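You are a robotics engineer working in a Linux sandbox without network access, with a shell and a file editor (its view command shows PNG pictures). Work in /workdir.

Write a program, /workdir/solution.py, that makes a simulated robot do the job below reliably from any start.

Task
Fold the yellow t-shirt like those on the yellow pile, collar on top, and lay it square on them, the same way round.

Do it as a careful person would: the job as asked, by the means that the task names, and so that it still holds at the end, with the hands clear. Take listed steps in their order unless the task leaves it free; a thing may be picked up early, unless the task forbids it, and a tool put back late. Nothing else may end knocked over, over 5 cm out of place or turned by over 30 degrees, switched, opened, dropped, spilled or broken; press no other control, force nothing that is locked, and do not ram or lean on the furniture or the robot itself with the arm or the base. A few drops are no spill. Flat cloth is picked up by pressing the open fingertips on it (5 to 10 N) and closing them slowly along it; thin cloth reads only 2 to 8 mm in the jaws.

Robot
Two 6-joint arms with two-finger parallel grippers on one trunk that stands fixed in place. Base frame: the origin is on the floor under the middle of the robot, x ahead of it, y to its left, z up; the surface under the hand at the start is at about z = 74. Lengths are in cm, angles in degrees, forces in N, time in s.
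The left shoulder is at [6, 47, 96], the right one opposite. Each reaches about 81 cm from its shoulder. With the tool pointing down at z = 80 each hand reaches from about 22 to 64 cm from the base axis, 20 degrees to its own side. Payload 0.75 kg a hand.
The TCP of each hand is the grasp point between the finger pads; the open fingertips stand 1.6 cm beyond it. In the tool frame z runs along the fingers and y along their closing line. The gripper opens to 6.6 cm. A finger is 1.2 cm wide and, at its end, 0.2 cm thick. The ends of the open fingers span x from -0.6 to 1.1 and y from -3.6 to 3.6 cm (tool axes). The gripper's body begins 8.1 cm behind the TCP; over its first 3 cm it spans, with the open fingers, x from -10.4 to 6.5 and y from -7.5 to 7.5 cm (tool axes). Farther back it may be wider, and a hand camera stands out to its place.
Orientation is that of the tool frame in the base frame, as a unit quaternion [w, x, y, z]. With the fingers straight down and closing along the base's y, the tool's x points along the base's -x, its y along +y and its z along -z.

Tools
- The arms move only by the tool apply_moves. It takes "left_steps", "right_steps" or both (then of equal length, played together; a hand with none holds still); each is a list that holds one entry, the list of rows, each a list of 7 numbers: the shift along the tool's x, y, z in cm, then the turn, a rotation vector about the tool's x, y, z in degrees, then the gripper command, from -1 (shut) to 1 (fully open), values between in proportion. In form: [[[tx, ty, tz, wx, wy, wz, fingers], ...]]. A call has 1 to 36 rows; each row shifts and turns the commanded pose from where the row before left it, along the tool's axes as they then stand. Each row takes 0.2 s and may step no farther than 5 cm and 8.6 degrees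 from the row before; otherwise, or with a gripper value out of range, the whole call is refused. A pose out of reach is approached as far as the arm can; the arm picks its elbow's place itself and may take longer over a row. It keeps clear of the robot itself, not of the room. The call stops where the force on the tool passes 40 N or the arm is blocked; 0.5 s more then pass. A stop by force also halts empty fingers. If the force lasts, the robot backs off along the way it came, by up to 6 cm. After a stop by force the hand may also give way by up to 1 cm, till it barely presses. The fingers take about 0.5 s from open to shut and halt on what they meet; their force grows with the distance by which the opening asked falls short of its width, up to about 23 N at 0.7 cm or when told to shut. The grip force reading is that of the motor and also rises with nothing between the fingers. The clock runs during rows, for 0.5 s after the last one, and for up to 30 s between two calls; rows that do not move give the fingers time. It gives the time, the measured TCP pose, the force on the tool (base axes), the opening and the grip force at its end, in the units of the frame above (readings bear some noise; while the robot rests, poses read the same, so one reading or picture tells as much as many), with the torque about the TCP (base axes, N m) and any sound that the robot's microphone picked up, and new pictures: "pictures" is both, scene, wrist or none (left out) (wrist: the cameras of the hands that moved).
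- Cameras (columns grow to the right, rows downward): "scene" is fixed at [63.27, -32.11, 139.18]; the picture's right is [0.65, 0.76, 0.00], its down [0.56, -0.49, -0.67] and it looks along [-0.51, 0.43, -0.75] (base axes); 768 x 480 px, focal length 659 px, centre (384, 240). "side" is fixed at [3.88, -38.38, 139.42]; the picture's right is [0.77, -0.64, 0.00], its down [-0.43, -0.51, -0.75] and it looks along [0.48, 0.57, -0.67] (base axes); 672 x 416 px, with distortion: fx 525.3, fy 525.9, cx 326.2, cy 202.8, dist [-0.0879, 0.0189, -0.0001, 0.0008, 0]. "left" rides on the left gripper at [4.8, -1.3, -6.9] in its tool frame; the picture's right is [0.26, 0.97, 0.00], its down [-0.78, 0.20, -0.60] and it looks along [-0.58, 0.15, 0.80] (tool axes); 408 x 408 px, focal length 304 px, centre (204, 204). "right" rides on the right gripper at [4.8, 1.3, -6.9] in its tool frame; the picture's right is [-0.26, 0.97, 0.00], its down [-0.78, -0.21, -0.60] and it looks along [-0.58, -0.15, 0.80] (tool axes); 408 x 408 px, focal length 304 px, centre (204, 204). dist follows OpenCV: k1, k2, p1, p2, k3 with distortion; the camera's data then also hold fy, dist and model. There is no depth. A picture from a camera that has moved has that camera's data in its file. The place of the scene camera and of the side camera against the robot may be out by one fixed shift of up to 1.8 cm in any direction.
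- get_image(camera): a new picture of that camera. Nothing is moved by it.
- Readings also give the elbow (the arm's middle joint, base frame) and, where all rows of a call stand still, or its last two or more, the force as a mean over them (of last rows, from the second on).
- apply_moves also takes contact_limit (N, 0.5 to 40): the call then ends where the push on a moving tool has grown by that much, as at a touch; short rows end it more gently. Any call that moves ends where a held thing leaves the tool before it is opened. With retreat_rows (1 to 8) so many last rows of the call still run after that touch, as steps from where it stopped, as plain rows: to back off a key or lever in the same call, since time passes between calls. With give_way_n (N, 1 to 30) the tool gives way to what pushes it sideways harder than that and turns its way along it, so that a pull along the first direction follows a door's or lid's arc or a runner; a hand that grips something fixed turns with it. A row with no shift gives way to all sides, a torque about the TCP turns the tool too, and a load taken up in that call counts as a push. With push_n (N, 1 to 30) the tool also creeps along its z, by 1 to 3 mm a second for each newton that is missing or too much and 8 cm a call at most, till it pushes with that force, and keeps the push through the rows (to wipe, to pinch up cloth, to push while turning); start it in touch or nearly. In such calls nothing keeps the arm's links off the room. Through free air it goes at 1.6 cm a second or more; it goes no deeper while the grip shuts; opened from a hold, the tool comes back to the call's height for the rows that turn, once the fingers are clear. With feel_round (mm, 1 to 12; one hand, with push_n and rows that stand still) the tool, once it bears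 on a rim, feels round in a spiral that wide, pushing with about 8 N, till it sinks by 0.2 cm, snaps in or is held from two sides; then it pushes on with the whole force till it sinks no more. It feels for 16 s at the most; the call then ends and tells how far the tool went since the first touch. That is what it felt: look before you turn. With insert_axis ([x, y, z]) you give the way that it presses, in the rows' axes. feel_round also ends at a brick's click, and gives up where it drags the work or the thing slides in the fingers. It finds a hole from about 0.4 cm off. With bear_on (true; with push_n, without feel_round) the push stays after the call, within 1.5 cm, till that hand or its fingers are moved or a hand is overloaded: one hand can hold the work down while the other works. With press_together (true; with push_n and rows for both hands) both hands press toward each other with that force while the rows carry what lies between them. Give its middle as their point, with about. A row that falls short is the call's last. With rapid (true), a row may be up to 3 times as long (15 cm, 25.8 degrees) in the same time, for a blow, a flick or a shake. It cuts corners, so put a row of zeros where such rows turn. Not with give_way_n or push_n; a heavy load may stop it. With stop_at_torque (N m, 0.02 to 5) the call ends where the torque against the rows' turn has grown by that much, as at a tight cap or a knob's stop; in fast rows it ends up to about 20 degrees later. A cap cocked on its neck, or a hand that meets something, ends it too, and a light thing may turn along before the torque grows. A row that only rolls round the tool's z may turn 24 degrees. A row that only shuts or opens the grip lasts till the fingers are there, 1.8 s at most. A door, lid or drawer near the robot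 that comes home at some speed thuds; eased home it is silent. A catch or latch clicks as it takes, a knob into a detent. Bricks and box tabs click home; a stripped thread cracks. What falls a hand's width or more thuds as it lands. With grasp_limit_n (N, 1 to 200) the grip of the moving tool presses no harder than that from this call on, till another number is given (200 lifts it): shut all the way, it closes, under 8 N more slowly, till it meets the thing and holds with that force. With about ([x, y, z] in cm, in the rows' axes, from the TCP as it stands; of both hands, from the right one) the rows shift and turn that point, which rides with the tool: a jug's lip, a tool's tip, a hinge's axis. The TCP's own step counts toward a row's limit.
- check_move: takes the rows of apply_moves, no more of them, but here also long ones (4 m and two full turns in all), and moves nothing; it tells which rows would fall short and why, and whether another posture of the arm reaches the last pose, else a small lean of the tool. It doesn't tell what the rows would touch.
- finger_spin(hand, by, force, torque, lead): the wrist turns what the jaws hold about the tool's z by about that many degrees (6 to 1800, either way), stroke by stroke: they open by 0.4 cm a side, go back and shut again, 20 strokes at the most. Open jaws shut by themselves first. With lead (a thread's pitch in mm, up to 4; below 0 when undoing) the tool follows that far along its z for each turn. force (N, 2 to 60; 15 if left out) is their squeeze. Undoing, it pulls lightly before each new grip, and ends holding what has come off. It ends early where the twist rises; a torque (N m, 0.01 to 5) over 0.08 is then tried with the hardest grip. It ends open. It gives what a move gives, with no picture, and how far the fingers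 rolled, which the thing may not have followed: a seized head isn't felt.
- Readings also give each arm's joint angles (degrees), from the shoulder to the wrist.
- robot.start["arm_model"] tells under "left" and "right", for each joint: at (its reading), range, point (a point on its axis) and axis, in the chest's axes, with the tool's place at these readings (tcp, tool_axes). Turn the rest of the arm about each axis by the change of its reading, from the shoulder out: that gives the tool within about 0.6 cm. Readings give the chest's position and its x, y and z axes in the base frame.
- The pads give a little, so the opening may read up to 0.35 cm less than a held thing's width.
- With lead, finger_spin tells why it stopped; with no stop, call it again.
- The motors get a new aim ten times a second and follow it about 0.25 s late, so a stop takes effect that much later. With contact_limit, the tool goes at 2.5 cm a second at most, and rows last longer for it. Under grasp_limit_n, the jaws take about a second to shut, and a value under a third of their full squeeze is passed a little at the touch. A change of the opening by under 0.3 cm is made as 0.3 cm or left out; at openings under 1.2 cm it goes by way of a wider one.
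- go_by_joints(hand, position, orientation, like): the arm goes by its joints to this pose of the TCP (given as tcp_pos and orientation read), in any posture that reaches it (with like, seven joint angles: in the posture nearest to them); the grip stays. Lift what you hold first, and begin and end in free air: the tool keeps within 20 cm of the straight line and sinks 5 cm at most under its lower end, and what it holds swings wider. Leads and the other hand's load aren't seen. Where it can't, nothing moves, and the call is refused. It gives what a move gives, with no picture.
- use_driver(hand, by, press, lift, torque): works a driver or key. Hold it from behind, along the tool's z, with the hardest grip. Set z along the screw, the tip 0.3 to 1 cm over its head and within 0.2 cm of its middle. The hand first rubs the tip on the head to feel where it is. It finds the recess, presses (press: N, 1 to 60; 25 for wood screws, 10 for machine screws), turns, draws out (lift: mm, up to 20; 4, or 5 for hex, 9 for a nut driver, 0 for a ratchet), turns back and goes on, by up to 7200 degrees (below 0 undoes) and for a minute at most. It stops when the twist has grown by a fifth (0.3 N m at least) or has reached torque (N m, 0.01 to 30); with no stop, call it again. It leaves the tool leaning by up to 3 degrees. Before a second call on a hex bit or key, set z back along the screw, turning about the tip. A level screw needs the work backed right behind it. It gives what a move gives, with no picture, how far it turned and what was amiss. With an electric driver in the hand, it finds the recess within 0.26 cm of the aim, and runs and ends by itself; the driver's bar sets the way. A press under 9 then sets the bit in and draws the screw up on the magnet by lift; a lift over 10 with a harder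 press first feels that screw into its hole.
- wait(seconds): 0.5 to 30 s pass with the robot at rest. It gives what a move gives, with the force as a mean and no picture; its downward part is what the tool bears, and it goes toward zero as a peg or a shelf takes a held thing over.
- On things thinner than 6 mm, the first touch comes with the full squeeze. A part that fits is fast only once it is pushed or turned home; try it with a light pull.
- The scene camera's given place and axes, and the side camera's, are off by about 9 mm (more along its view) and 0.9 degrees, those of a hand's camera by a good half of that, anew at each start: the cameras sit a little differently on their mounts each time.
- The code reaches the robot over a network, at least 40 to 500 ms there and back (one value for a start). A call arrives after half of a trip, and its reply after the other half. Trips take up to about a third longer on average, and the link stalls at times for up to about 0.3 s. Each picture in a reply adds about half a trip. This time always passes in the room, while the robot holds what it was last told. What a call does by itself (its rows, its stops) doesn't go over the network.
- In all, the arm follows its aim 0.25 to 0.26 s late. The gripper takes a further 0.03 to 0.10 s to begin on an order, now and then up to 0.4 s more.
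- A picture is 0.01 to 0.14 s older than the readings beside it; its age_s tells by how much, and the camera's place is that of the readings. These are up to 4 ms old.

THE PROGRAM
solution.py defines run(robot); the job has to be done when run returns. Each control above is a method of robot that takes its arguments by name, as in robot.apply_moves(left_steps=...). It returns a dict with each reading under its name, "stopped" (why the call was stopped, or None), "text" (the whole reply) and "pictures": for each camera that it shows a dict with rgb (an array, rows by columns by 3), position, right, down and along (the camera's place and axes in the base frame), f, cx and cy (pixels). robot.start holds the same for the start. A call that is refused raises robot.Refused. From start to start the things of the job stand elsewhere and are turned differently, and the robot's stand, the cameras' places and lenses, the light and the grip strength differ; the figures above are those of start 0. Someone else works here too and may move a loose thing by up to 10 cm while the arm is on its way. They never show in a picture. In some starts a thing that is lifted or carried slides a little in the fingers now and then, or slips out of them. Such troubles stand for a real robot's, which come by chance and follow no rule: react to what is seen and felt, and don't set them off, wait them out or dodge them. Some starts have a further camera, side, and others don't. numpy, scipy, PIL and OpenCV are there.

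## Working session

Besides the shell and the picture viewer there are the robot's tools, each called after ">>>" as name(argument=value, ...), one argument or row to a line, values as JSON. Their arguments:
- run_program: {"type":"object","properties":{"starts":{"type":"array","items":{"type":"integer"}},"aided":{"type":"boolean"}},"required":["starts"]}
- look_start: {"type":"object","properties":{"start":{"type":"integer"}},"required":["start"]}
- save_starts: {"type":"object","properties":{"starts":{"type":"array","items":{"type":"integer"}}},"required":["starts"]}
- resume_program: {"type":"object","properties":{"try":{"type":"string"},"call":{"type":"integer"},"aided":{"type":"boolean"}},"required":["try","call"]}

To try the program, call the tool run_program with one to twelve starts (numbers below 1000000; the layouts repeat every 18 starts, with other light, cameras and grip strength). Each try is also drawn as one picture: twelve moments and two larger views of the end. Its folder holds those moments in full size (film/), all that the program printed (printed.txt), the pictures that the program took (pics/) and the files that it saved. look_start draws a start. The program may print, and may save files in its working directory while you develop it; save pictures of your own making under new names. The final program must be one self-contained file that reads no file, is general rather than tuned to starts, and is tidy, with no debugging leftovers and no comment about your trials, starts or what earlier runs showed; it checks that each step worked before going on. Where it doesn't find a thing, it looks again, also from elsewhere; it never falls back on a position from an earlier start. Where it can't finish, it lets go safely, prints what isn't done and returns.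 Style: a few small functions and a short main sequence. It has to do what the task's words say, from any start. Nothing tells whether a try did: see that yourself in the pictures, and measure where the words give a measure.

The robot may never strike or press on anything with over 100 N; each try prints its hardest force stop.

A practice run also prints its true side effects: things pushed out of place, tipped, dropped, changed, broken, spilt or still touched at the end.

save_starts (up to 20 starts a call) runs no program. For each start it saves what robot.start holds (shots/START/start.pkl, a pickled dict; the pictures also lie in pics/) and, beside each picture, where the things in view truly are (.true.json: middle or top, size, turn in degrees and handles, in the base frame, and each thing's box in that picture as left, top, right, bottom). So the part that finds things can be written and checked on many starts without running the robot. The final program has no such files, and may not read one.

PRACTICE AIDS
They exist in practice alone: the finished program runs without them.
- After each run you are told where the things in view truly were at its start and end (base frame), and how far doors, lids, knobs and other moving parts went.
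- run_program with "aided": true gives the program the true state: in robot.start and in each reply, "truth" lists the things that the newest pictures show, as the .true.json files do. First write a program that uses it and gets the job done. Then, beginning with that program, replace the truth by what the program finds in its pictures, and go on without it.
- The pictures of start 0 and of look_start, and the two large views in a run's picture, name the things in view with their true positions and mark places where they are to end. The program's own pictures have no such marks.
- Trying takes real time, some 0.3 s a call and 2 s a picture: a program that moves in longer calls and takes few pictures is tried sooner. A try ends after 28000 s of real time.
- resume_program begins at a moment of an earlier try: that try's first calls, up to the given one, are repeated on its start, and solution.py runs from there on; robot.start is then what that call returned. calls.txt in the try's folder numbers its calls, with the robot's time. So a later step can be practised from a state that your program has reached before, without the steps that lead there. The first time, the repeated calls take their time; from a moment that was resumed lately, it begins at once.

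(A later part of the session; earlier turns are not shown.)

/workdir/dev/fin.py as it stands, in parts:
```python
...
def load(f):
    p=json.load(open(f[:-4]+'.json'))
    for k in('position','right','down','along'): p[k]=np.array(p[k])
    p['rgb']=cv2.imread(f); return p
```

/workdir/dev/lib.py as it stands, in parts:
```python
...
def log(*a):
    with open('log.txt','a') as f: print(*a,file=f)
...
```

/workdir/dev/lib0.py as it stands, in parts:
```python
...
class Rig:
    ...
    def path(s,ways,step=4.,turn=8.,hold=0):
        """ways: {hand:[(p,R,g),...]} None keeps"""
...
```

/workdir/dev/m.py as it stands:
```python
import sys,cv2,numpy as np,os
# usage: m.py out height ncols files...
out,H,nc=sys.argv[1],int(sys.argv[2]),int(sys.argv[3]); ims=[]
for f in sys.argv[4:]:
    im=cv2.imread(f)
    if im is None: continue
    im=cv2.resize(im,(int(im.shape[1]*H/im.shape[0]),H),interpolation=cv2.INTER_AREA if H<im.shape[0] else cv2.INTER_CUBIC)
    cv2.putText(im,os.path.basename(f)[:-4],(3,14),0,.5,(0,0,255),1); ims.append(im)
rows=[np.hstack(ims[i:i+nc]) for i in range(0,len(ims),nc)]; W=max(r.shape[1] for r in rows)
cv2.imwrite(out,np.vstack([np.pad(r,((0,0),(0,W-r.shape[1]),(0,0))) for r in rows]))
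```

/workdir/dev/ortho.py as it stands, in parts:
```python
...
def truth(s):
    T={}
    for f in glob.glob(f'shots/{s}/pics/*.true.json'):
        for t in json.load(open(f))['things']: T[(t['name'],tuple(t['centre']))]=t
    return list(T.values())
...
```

>>> run_program(
  starts=[12,8],
  aided=true,
)

```text
start 12: the program ran to its end; ended at 33 s after 10 calls; force stops 0; side effects: none; picture: runs/010_start12/film.png
truly, at the start (base frame, cm): yellow t-shirt middle [41.7, 2.0, 74.2], its own corners (two of the hem, then the upper outer ends) [[65.7, -13.5, 74.2], [63.9, 19.8, 74.2], [28.9, 26.6, 74.3], [31.5, -23.8, 74.3]], the middle of its top edge [21.4, 0.9, 74.2], 100% lying open; letter cube middle [26.1, 37.8, 75.6], turned -86.0 degrees; round bead middle [30.5, 40.2, 75.7], turned -74.0 degrees; beadable pen middle [40.8, 45.0, 83.0], turned -90.0 degrees; letter cube middle [26.1, 42.6, 75.6], turned -90.0 degrees; folded yellow t-shirt middle [41.6, -41.2, 77.1], turned -82.0 degrees; pin board middle [28.3, 45.0, 74.7], turned -90.0 degrees; folded yellow t-shirt middle [41.8, -41.4, 75.0], turned -84.0 degrees; round bead middle [30.5, 49.8, 75.7], turned -82.0 degrees
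truly, at the end (base frame, cm): yellow t-shirt middle [41.7, 2.0, 74.2], its own corners (two of the hem, then the upper outer ends) [[65.7, -13.5, 74.2], [63.9, 19.8, 74.2], [28.9, 26.6, 74.3], [31.5, -23.8, 74.3]], the middle of its top edge [21.4, 0.9, 74.2], 100% lying open; folded yellow t-shirt middle [40.8, -42.2, 77.1], turned -77.0 degrees; folded yellow t-shirt middle [42.0, -42.1, 75.0], turned -78.0 degrees; letter cube middle [26.1, 37.8, 75.6], turned -86.0 degrees; round bead middle [30.5, 40.2, 75.7], turned -74.0 degrees; beadable pen middle [40.8, 45.0, 83.0], turned -90.0 degrees; letter cube middle [26.1, 42.6, 75.6], turned -90.0 degrees; pin board middle [28.3, 45.0, 74.7], turned -90.0 degrees; round bead middle [30.5, 49.8, 75.7], turned -82.0 degrees

start 8: the program ran to its end; ended at 32 s after 10 calls; force stops 0; side effects: none; picture: runs/010_start8/film.png
truly, at the start (base frame, cm): yellow t-shirt middle [41.7, 2.0, 74.2], its own corners (two of the hem, then the upper outer ends) [[65.7, -13.5, 74.2], [63.9, 19.8, 74.2], [28.9, 26.6, 74.3], [31.5, -23.8, 74.3]], the middle of its top edge [21.4, 0.9, 74.2], 100% lying open; letter cube middle [26.1, 37.8, 75.6], turned -86.0 degrees; round bead middle [30.5, 40.2, 75.7], turned -74.0 degrees; letter cube middle [26.1, 42.6, 75.6], turned -90.0 degrees
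truly, at the end (base frame, cm): yellow t-shirt middle [41.7, 2.0, 74.2], its own corners (two of the hem, then the upper outer ends) [[65.7, -13.5, 74.2], [63.9, 19.8, 74.2], [28.9, 26.6, 74.3], [31.5, -23.8, 74.3]], the middle of its top edge [21.4, 0.9, 74.2], 100% lying open; folded yellow t-shirt middle [38.0, -42.6, 77.1], turned -112.0 degrees; folded yellow t-shirt middle [38.7, -43.1, 75.0], turned -114.0 degrees; letter cube middle [26.1, 37.8, 75.6], turned -86.0 degrees; round bead middle [30.5, 40.2, 75.7], turned -74.0 degrees; letter cube middle [26.1, 42.6, 75.6], turned -90.0 degrees
```

```bash
cd /workdir && sed -n 13,21p runs/009_start2/log.txt | cut -c1-420; python3 - <<'E'
import pickle
L=pickle.load(open('/workdir/runs/009_start2/log.pkl','rb'))
for l in L[7:11]:
    print(l['tag'],[x for x in l['text'].split('\n') if not x.startswith(('left_','right_','chest','time_s'))], [k for k in l if 'reach' in k or 'stop' in k])
E
```

```text
  7 plook   t=24.0 r [ 31. -40. 110.   5.   0. -14.   1.] off [ 0.2 -0.1 -0.2  0.3  0.3 -0.2] F [ 4.  -0.1  1.2] w 6.6 
   PILE start [([34.1, -44.0, 77.1], -75.0), ([34.3, -44.3, 75.0], -77.0)]
  8 above   t=27.0 r [ 20.6 -47.6  79.7  15.    0.    0.    1. ] off [0.3 0.4 2.4 0.1 0.7 0.9] F [ 0.5 -1.1  1.5] w 6.6 ["right hand out of reach, approached as far as the arm can: row 12 (row 12: the arm would meet the robot's body; short by 2.3 cm and 0.0 degrees)"]
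  9 above   t=27.8 r [ 20.6 -47.6  77.3  15.    0.    0.    1. ] off [0.2 0.4 4.7 0.1 0.7 0.9] F [-0.4 -0.4  1.7] w 6.6 ["right hand out of reach, approached as far as the arm can: row 1 (row 1: the arm would meet the robot's body; short by 2.3 cm and 0.0 degrees)"]
 10 above   t=28.6 r [ 20.6 -47.6  75.   15.    0.    0.    1. ] off [0.2 0.4 7.  0.1 0.7 0.8] F [-0.1 -0.1  0.7] w 6.6 ["right hand out of reach, approached as far as the arm can: row 1 (row 1: the arm would meet the robot's body; short by 2.3 cm and 0.0 degrees)"]
 11 above   t=29.3 r [ 20.6 -47.6  75.   15.    0.    0.    1. ] off [0.2 0.4 7.  0.1 0.7 0.8] F [ 0.5 -0.5  1.4] w 6.6 
 12 push    t=33.7 r [ 36. -42.  75.  -5.   0.   0.   1.] off [-0.3  0.1  7.   0.3  0.7 -0.3] F [-3.   0.4  1. ] w 6.6 
 13 back    t=34.5 r [ 34.  -41.9  75.   -5.    0.    0.    1. ] off [ 0.   0.1  6.7  0.3  0.5 -0.7] F [ 2.4  0.5 -1.5] w 6.6 
   want [ 48.  -43.1] -95
above ["right hand out of reach, approached as far as the arm can: row 12 (row 12: the arm would meet the robot's body; short by 2.3 cm and 0.0 degrees)", "right joints allow a turn about the tool's z of: [30.0, 0.0]"] ['stopped', 'right hand out of reach, approached as far as the arm can']
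above ["right hand out of reach, approached as far as the arm can: row 1 (row 1: the arm would meet the robot's body; short by 2.3 cm and 0.0 degrees)", "right joints allow a turn about the tool's z of: [30.0, 0.0]"] ['stopped', 'right hand out of reach, approached as far as the arm can']
above ["right hand out of reach, approached as far as the arm can: row 1 (row 1: the arm would meet the robot's body; short by 2.3 cm and 0.0 degrees)", "right joints allow a turn about the tool's z of: [30.0, 0.0]"] ['stopped', 'right hand out of reach, approached as far as the arm can']
above ["right joints allow a turn about the tool's z of: [30.0, 0.0]"] ['stopped']
```

```bash
cd /workdir
ls runs/009_start1/pics | grep png | tr '\n' ' '; R=runs/009_start1/pics; python3 dev/m.py /tmp/a.png 300 5 $R/001_{left,right}.png $R/002_left.png $R/003_{left,right}.png $R/005_left.png $R/007_right.png runs/009_start4/pics/001_{left,right}.png runs/009_start4/pics/007_right.png runs/009_start7/pics/{001_left,001_right,007_right}.png runs/009_start2/pics/{001_right,007_right}.png
```

```text
000_left.png 000_right.png 000_scene.png 000_side.png 001_left.png 001_right.png 001_scene.png 002_left.png 002_right.png 003_left.png 003_right.png 005_left.png 005_right.png 006_left.png 006_right.png 008_left.png 008_right.png 009_right.png 015_right.png 021_right.png 026_right.png [ WARN:0@0.035] global loadsave.cpp:275 findDecoder imread_('runs/009_start1/pics/007_right.png'): can't open/read file: check file path/integrity
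[ WARN:0@0.060] global loadsave.cpp:275 findDecoder imread_('runs/009_start7/pics/007_right.png'): can't open/read file: check file path/integrity
```

View /tmp/a.png

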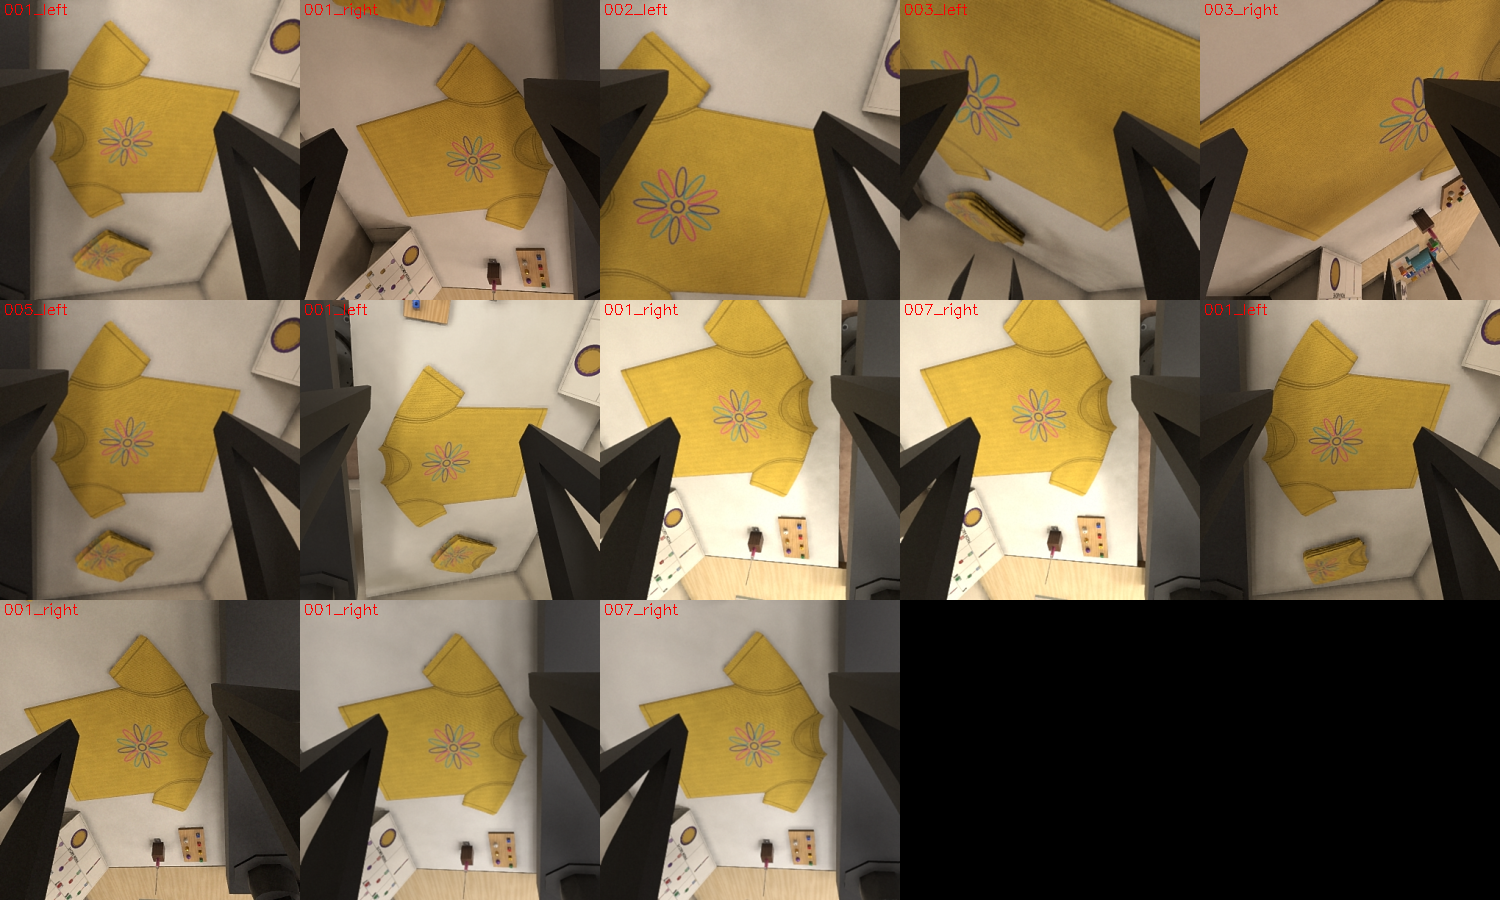

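```bash
cd /workdir && cat > dev/see.py <<'E'
import numpy as np, cv2
from scipy.ndimage import map_coordinates
from scipy.optimize import least_squares
from scipy.spatial.transform import Rotation as Rot
TABLE=74.0
def grow(mask,r): return cv2.dilate(mask.astype(np.uint8),cv2.getStructuringElement(cv2.MORPH_ELLIPSE,(2*r+1,)*2))>0
class View:
    def __init__(s,pic):
        s.rgb=pic['rgb']; s.at=np.array(pic['position'],float); s.axes=np.array([pic[k] for k in('right','down','along')],float)
        s.f,s.centre=pic['f'],np.array([pic['cx'],pic['cy']])-.5; s.fix=np.zeros(6)
        im=cv2.GaussianBlur(s.rgb.astype(np.float32),(0,0),.8); r,g,b=im.transpose(2,0,1)
        tone=(np.minimum(r,g)-b)/(np.minimum(r,g)+6); hue=(g>.55*r)&(g<1.15*r)
        core=(tone>.5)&hue
        level=np.median(tone[core]) if core.sum()>200 else .75
        bright=np.median(r[core]) if core.sum()>200 else 150
        yellow=(tone>.6*level)&hue&(r>.2*bright)
        n,lab=cv2.connectedComponents(cv2.morphologyEx(((im.max(2)<.42*bright)&~yellow).astype(np.uint8),cv2.MORPH_OPEN,np.ones((5,5))))
        rim=np.unique(np.r_[lab[:,0],lab[:,-1],lab[-1]]); s.hidden=grow(np.isin(lab,rim[rim>0]),4)
        s.hidden[:3]=s.hidden[-3:]=s.hidden[:,:3]=s.hidden[:,-3:]=True
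        m=cv2.morphologyEx(yellow.astype(np.uint8),cv2.MORPH_CLOSE,np.ones((5,5)))
        s.blobs=[c for c in cv2.findContours(m,cv2.RETR_EXTERNAL,cv2.CHAIN_APPROX_NONE)[0] if cv2.contourArea(c)>600]
    def pose(s): return s.at+s.fix[:3],Rot.from_rotvec(s.fix[3:],degrees=True).apply(s.axes)
    def pixel(s,pts):
        at,ax=s.pose(); q=(pts-at)@ax.T
        return s.centre+s.f*q[...,:2]/np.maximum(q[...,2:],1)
    def point(s,px,z):
        at,ax=s.pose(); ray=np.c_[(px-s.centre)/s.f,np.ones(len(px))]@ax
        return at+ray*((z-at[2])/np.minimum(ray[:,2],-.05))[:,None]
    def choose(s,near,z):
        c=min(s.blobs,key=lambda c:-cv2.pointPolygonTest(s.point(c[:,0],z)[:,:2].astype(np.float32),tuple(map(float,near)),True))
        s.mask=cv2.drawContours(np.zeros(s.hidden.shape,np.uint8),[c],-1,1,-1)
        s.field=cv2.GaussianBlur(cv2.distanceTransform(1-s.mask,cv2.DIST_L2,5)-cv2.distanceTransform(s.mask,cv2.DIST_L2,5),(0,0),1)
        px=c[::2,0].astype(float); px=px[~s.hidden[c[::2,0,1],c[::2,0,0]]]
        g=np.stack([sample(x,px) for x in np.gradient(s.field)[::-1]],1)
        s.edge=px-g*(sample(s.field,px)/np.maximum((g*g).sum(1),.3))[:,None]
def sample(im,px): return map_coordinates(im.astype(np.float32),[px[...,1],px[...,0]],order=1,mode='nearest')
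def calibrate(views,z=TABLE+.3):
    def residual(x,keep=None):
        for v,f in zip(views,x.reshape(-1,6)): v.fix=f
        px=[(b,b.pixel(a.point(a.edge,z))) for a in views for b in views if a is not b]
        if keep is None: return np.concatenate([sample(b.hidden,p)<.01 for b,p in px])
        d=np.concatenate([sample(b.field,p) for b,p in px])[keep]
        return np.r_[d/soft/np.sqrt(1+(d/soft/3)**2)*.5,x/np.tile([.5,.5,.5,3,3,3],len(views))]
    x=np.zeros(6*len(views))
    for soft in(10,5,2,1,1): keep=residual(x); r=least_squares(residual,x,args=(keep,),diff_step=None,x_scale=1.,max_nfev=25); x=r.x
    res=residual(x,keep); return np.median(abs(res[:-len(x)]))*2
E
cat > /tmp/t1.py <<'E'
import sys,glob,json,time; sys.path.insert(0,'/workdir/dev')
from see import *; import ortho as O
np.set_printoptions(precision=2,suppress=True,linewidth=170)
def load(f):
    p=json.load(open(f[:-4]+'.json')); p['rgb']=cv2.imread(f)[:,:,::-1]; return p
allp=[]
for s in [1,8,12,3,2,7,14,4]:
    fs={h:sorted(glob.glob(f'/workdir/runs/009_start{s}/pics/*_{h}.png'))[1:] for h in('left','right')}
    T=[t for t in O.truth(s) if 'neck' in t][0]; N=np.array(T['neck'][:2]); e=np.mean(T['own_corners'][:2],0)[:2]-N; e/=np.linalg.norm(e); B=np.array([e,[-e[1],e[0]]])
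    for k in(0,3,5,4):
        V=[View(load(fs[h][k])) for h in fs]
        for v in V: v.choose((43,0),74.3)
        t0=time.time(); q=calibrate(V); t0=time.time()-t0
        pts=np.vstack([(v.point(v.edge,74.3)[:,:2]-N)@B.T for v in V])
        hem=pts[(pts[:,0]>40)&(abs(pts[:,1])<13)]; l=pts[(abs(pts[:,0]-30)<9)&(pts[:,1]>10)]; r=pts[(abs(pts[:,0]-30)<9)&(pts[:,1]<-10)]; nk=pts[(abs(pts[:,1])<2)&(pts[:,0]<5)]
        f=lambda p,i:np.median(p[:,i]) if len(p) else np.nan
        print(s,k,f'q={q:.2f} t={t0:.1f} hem {f(hem,0):.2f} neck {f(nk,0):.2f} mid {(f(l,1)+f(r,1))/2:.2f} w {f(l,1)-f(r,1):.2f} yaw {np.degrees(np.polyfit(hem[:,1],hem[:,0],1)[0]):.1f}',V[0].fix,V[1].fix)
E
cd /workdir; python3 /tmp/t1.py
```

```text
1 0 q=0.50 t=0.2 hem 44.39 neck 0.05 mid -0.52 w 33.67 yaw -0.4 [-0.17 -0.07  0.69 -0.23 -1.92  0.69] [ 0.17  0.07 -0.61 -0.57  0.58 -3.4 ]
1 3 q=0.44 t=0.2 hem 44.55 neck 0.14 mid -0.22 w 33.71 yaw -0.3 [-0.09 -0.11  1.03  0.06 -1.83  0.9 ] [ 0.09  0.11 -0.8  -0.37  0.36 -3.27]
1 5 q=0.44 t=0.2 hem 44.50 neck 0.23 mid -0.49 w 33.71 yaw -0.3 [-0.17 -0.04  0.73 -0.22 -2.02  0.7 ] [ 0.17  0.04 -0.65 -0.42  0.53 -3.43]
1 4 q=0.32 t=0.2 hem 43.27 neck -0.93 mid -1.07 w 33.72 yaw 0.1 [-0.19 -0.07  0.55  1.39 -0.03 -0.08] [ 0.19  0.07 -0.3  -1.08  2.57 -2.48]
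8 0 q=0.39 t=0.2 hem 44.46 neck 0.52 mid -0.76 w 33.29 yaw 0.5 [ 0.03 -0.03 -0.15 -1.83  1.22 -2.41] [-0.03  0.03  0.5   0.27 -1.15  1.51]
8 3 q=0.41 t=0.2 hem 44.27 neck 0.37 mid -0.75 w 33.24 yaw 0.5 [ 0.04 -0.07 -0.18 -1.86  1.36 -2.35] [-0.04  0.07  0.43  0.26 -1.07  1.57]
8 5 q=0.45 t=0.2 hem 44.44 neck 0.44 mid -0.80 w 33.30 yaw 0.8 [ 0.08  0.01 -0.07 -1.78  1.2  -2.66] [-0.08 -0.01  0.5   0.35 -1.03  1.26]
8 4 q=0.35 t=0.2 hem 43.54 neck 0.08 mid -0.35 w 33.26 yaw 0.6 [-0.01 -0.05  0.09 -3.68 -1.21 -1.31] [ 0.01  0.05  0.01 -0.   -1.65  0.2 ]
12 0 q=0.43 t=0.2 hem 42.61 neck -0.25 mid 0.46 w 32.60 yaw -0.8 [ 0.13 -0.04 -0.03  4.06 -0.3   1.97] [-0.13  0.04 -0.03 -2.86 -1.72 -0.  ]
12 3 q=0.42 t=0.2 hem 42.66 neck -0.27 mid 0.37 w 32.63 yaw -0.9 [ 0.06 -0.03 -0.11  4.   -0.45  1.94] [-0.06  0.03  0.15 -3.01 -1.63  0.03]
12 5 q=0.45 t=0.2 hem 42.40 neck -0.42 mid 0.40 w 32.56 yaw -0.8 [ 0.1  -0.04 -0.13  3.98 -0.23  1.9 ] [-0.1   0.04  0.   -2.92 -1.52  0.  ]
12 4 q=0.37 t=0.2 hem 43.47 neck 0.07 mid 0.06 w 32.75 yaw -0.4 [ 0.03 -0.05 -0.14  3.89  2.26 -1.5 ] [-0.03  0.05  0.08 -3.25  0.65  1.6 ]
3 0 q=0.33 t=0.2 hem 43.33 neck -0.25 mid -0.19 w 33.12 yaw -0.2 [ 0.04 -0.06  0.05  3.43 -0.52 -1.06] [-0.04  0.06  0.09 -1.63 -2.53  2.19]
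3 3 q=0.31 t=0.2 hem 43.33 neck -0.19 mid -0.20 w 33.11 yaw -0.2 [ 0.01 -0.05  0.01  3.43 -0.59 -1.11] [-0.01  0.05  0.02 -1.59 -2.52  2.19]
3 5 q=0.32 t=0.2 hem 43.37 neck -0.21 mid -0.17 w 33.15 yaw -0.3 [ 0.03 -0.01  0.02  3.36 -0.48 -0.99] [-0.03  0.01  0.07 -1.65 -2.51  2.11]
3 4 q=0.27 t=0.2 hem 42.89 neck -0.76 mid -0.26 w 33.55 yaw -0.1 [ 0.08  0.08 -0.01  2.43  1.18 -3.25] [-0.08 -0.08 -0.16 -2.62 -1.68  1.93]
2 0 q=0.35 t=0.2 hem 43.21 neck -0.61 mid 0.57 w 33.15 yaw -0.8 [-0.08 -0.06 -0.13  2.36 -0.57 -0.51] [0.08 0.06 0.67 2.02 3.35 3.57]
2 3 q=0.38 t=0.2 hem 43.06 neck -0.64 mid 0.56 w 33.11 yaw -0.6 [-0.   -0.   -0.28  2.26 -0.52 -0.69] [0.   0.   0.41 2.24 3.32 3.49]
2 5 q=0.33 t=0.2 hem 43.13 neck -0.62 mid 0.45 w 33.12 yaw -0.6 [-0.04 -0.09 -0.2   2.34 -0.63 -0.76] [0.04 0.09 0.67 2.01 3.38 3.39]
2 4 q=0.36 t=0.1 hem 43.07 neck -0.33 mid 1.04 w 32.68 yaw -0.0 [-0.   -0.01 -0.51  2.76  0.5  -2.17] [ 0.    0.01  0.45  4.85 -0.73  1.42]
7 0 q=2.93 t=0.1 hem 45.05 neck 1.61 mid -0.56 w 36.47 yaw -3.9 [ 0.2  -0.14  0.12  0.08 -0.32  0.16] [-0.2   0.14  0.16  0.09 -0.03  0.06]
7 3 q=1.70 t=0.2 hem 50.13 neck 4.44 mid -0.17 w 33.98 yaw -3.4 [ 0.13 -0.17 -0.28 -0.15 -4.12 -0.59] [-0.13  0.17 -0.07  1.65  1.06  0.86]
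7 5 q=1.91 t=0.2 hem 51.15 neck 4.98 mid -0.03 w 34.21 yaw -1.9 [ 0.   -0.15 -0.25  0.09 -4.81 -0.33] [-0.    0.15  0.59  1.56  1.24  0.94]
7 4 q=0.34 t=0.2 hem 42.54 neck -0.08 mid 1.01 w 32.36 yaw -0.1 [-0.03 -0.11 -0.01 -1.01 -0.18 -0.6 ] [0.03 0.11 0.44 7.44 0.58 2.2 ]
14 0 q=0.39 t=0.1 hem 43.31 neck 0.03 mid 0.14 w 32.81 yaw 0.4 [ 0.14  0.   -0.06  1.62 -0.66  0.2 ] [-0.14 -0.    0.28 -0.06  0.74  2.69]
14 3 q=0.40 t=0.2 hem 43.25 neck 0.08 mid 0.22 w 32.76 yaw 0.3 [ 0.15 -0.05 -0.06  1.68 -0.61  0.25] [-0.15  0.05  0.12 -0.02  0.73  2.77]
14 5 q=0.44 t=0.2 hem 43.32 neck 0.13 mid 0.06 w 32.79 yaw 0.6 [ 0.23 -0.01 -0.13  1.59 -0.7   0.04] [-0.23  0.01  0.2  -0.01  0.71  2.48]
14 4 q=0.30 t=0.1 hem 42.88 neck -0.18 mid 0.22 w 32.96 yaw -0.1 [ 0.03  0.01 -0.48  2.1   0.33 -0.5 ] [-0.03 -0.01  0.44  1.03 -0.94  2.22]
4 0 q=0.33 t=0.2 hem 44.11 neck 0.18 mid 0.61 w 33.29 yaw -0.7 [-0.33 -0.06 -0.   -1.32 -2.57 -3.17] [ 0.33  0.06 -0.16  0.73 -0.17  3.47]
4 3 q=0.32 t=0.2 hem 43.90 neck 0.09 mid 0.49 w 33.26 yaw -0.3 [-0.22 -0.05  0.03 -1.26 -2.57 -3.57] [ 0.22  0.05 -0.13  0.84 -0.02  3.14]
4 5 q=0.33 t=0.2 hem 43.93 neck 0.06 mid 0.35 w 33.29 yaw 0.0 [-0.18 -0.14  0.17 -1.13 -2.58 -3.7 ] [0.18 0.14 0.03 0.65 0.03 2.97]
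4 4 q=0.24 t=0.2 hem 44.25 neck 0.27 mid 0.03 w 33.28 yaw 0.3 [ 0.04  0.11 -0.25  0.27 -4.47 -1.62] [-0.04 -0.11 -0.16  0.87 -2.19  1.55]
```

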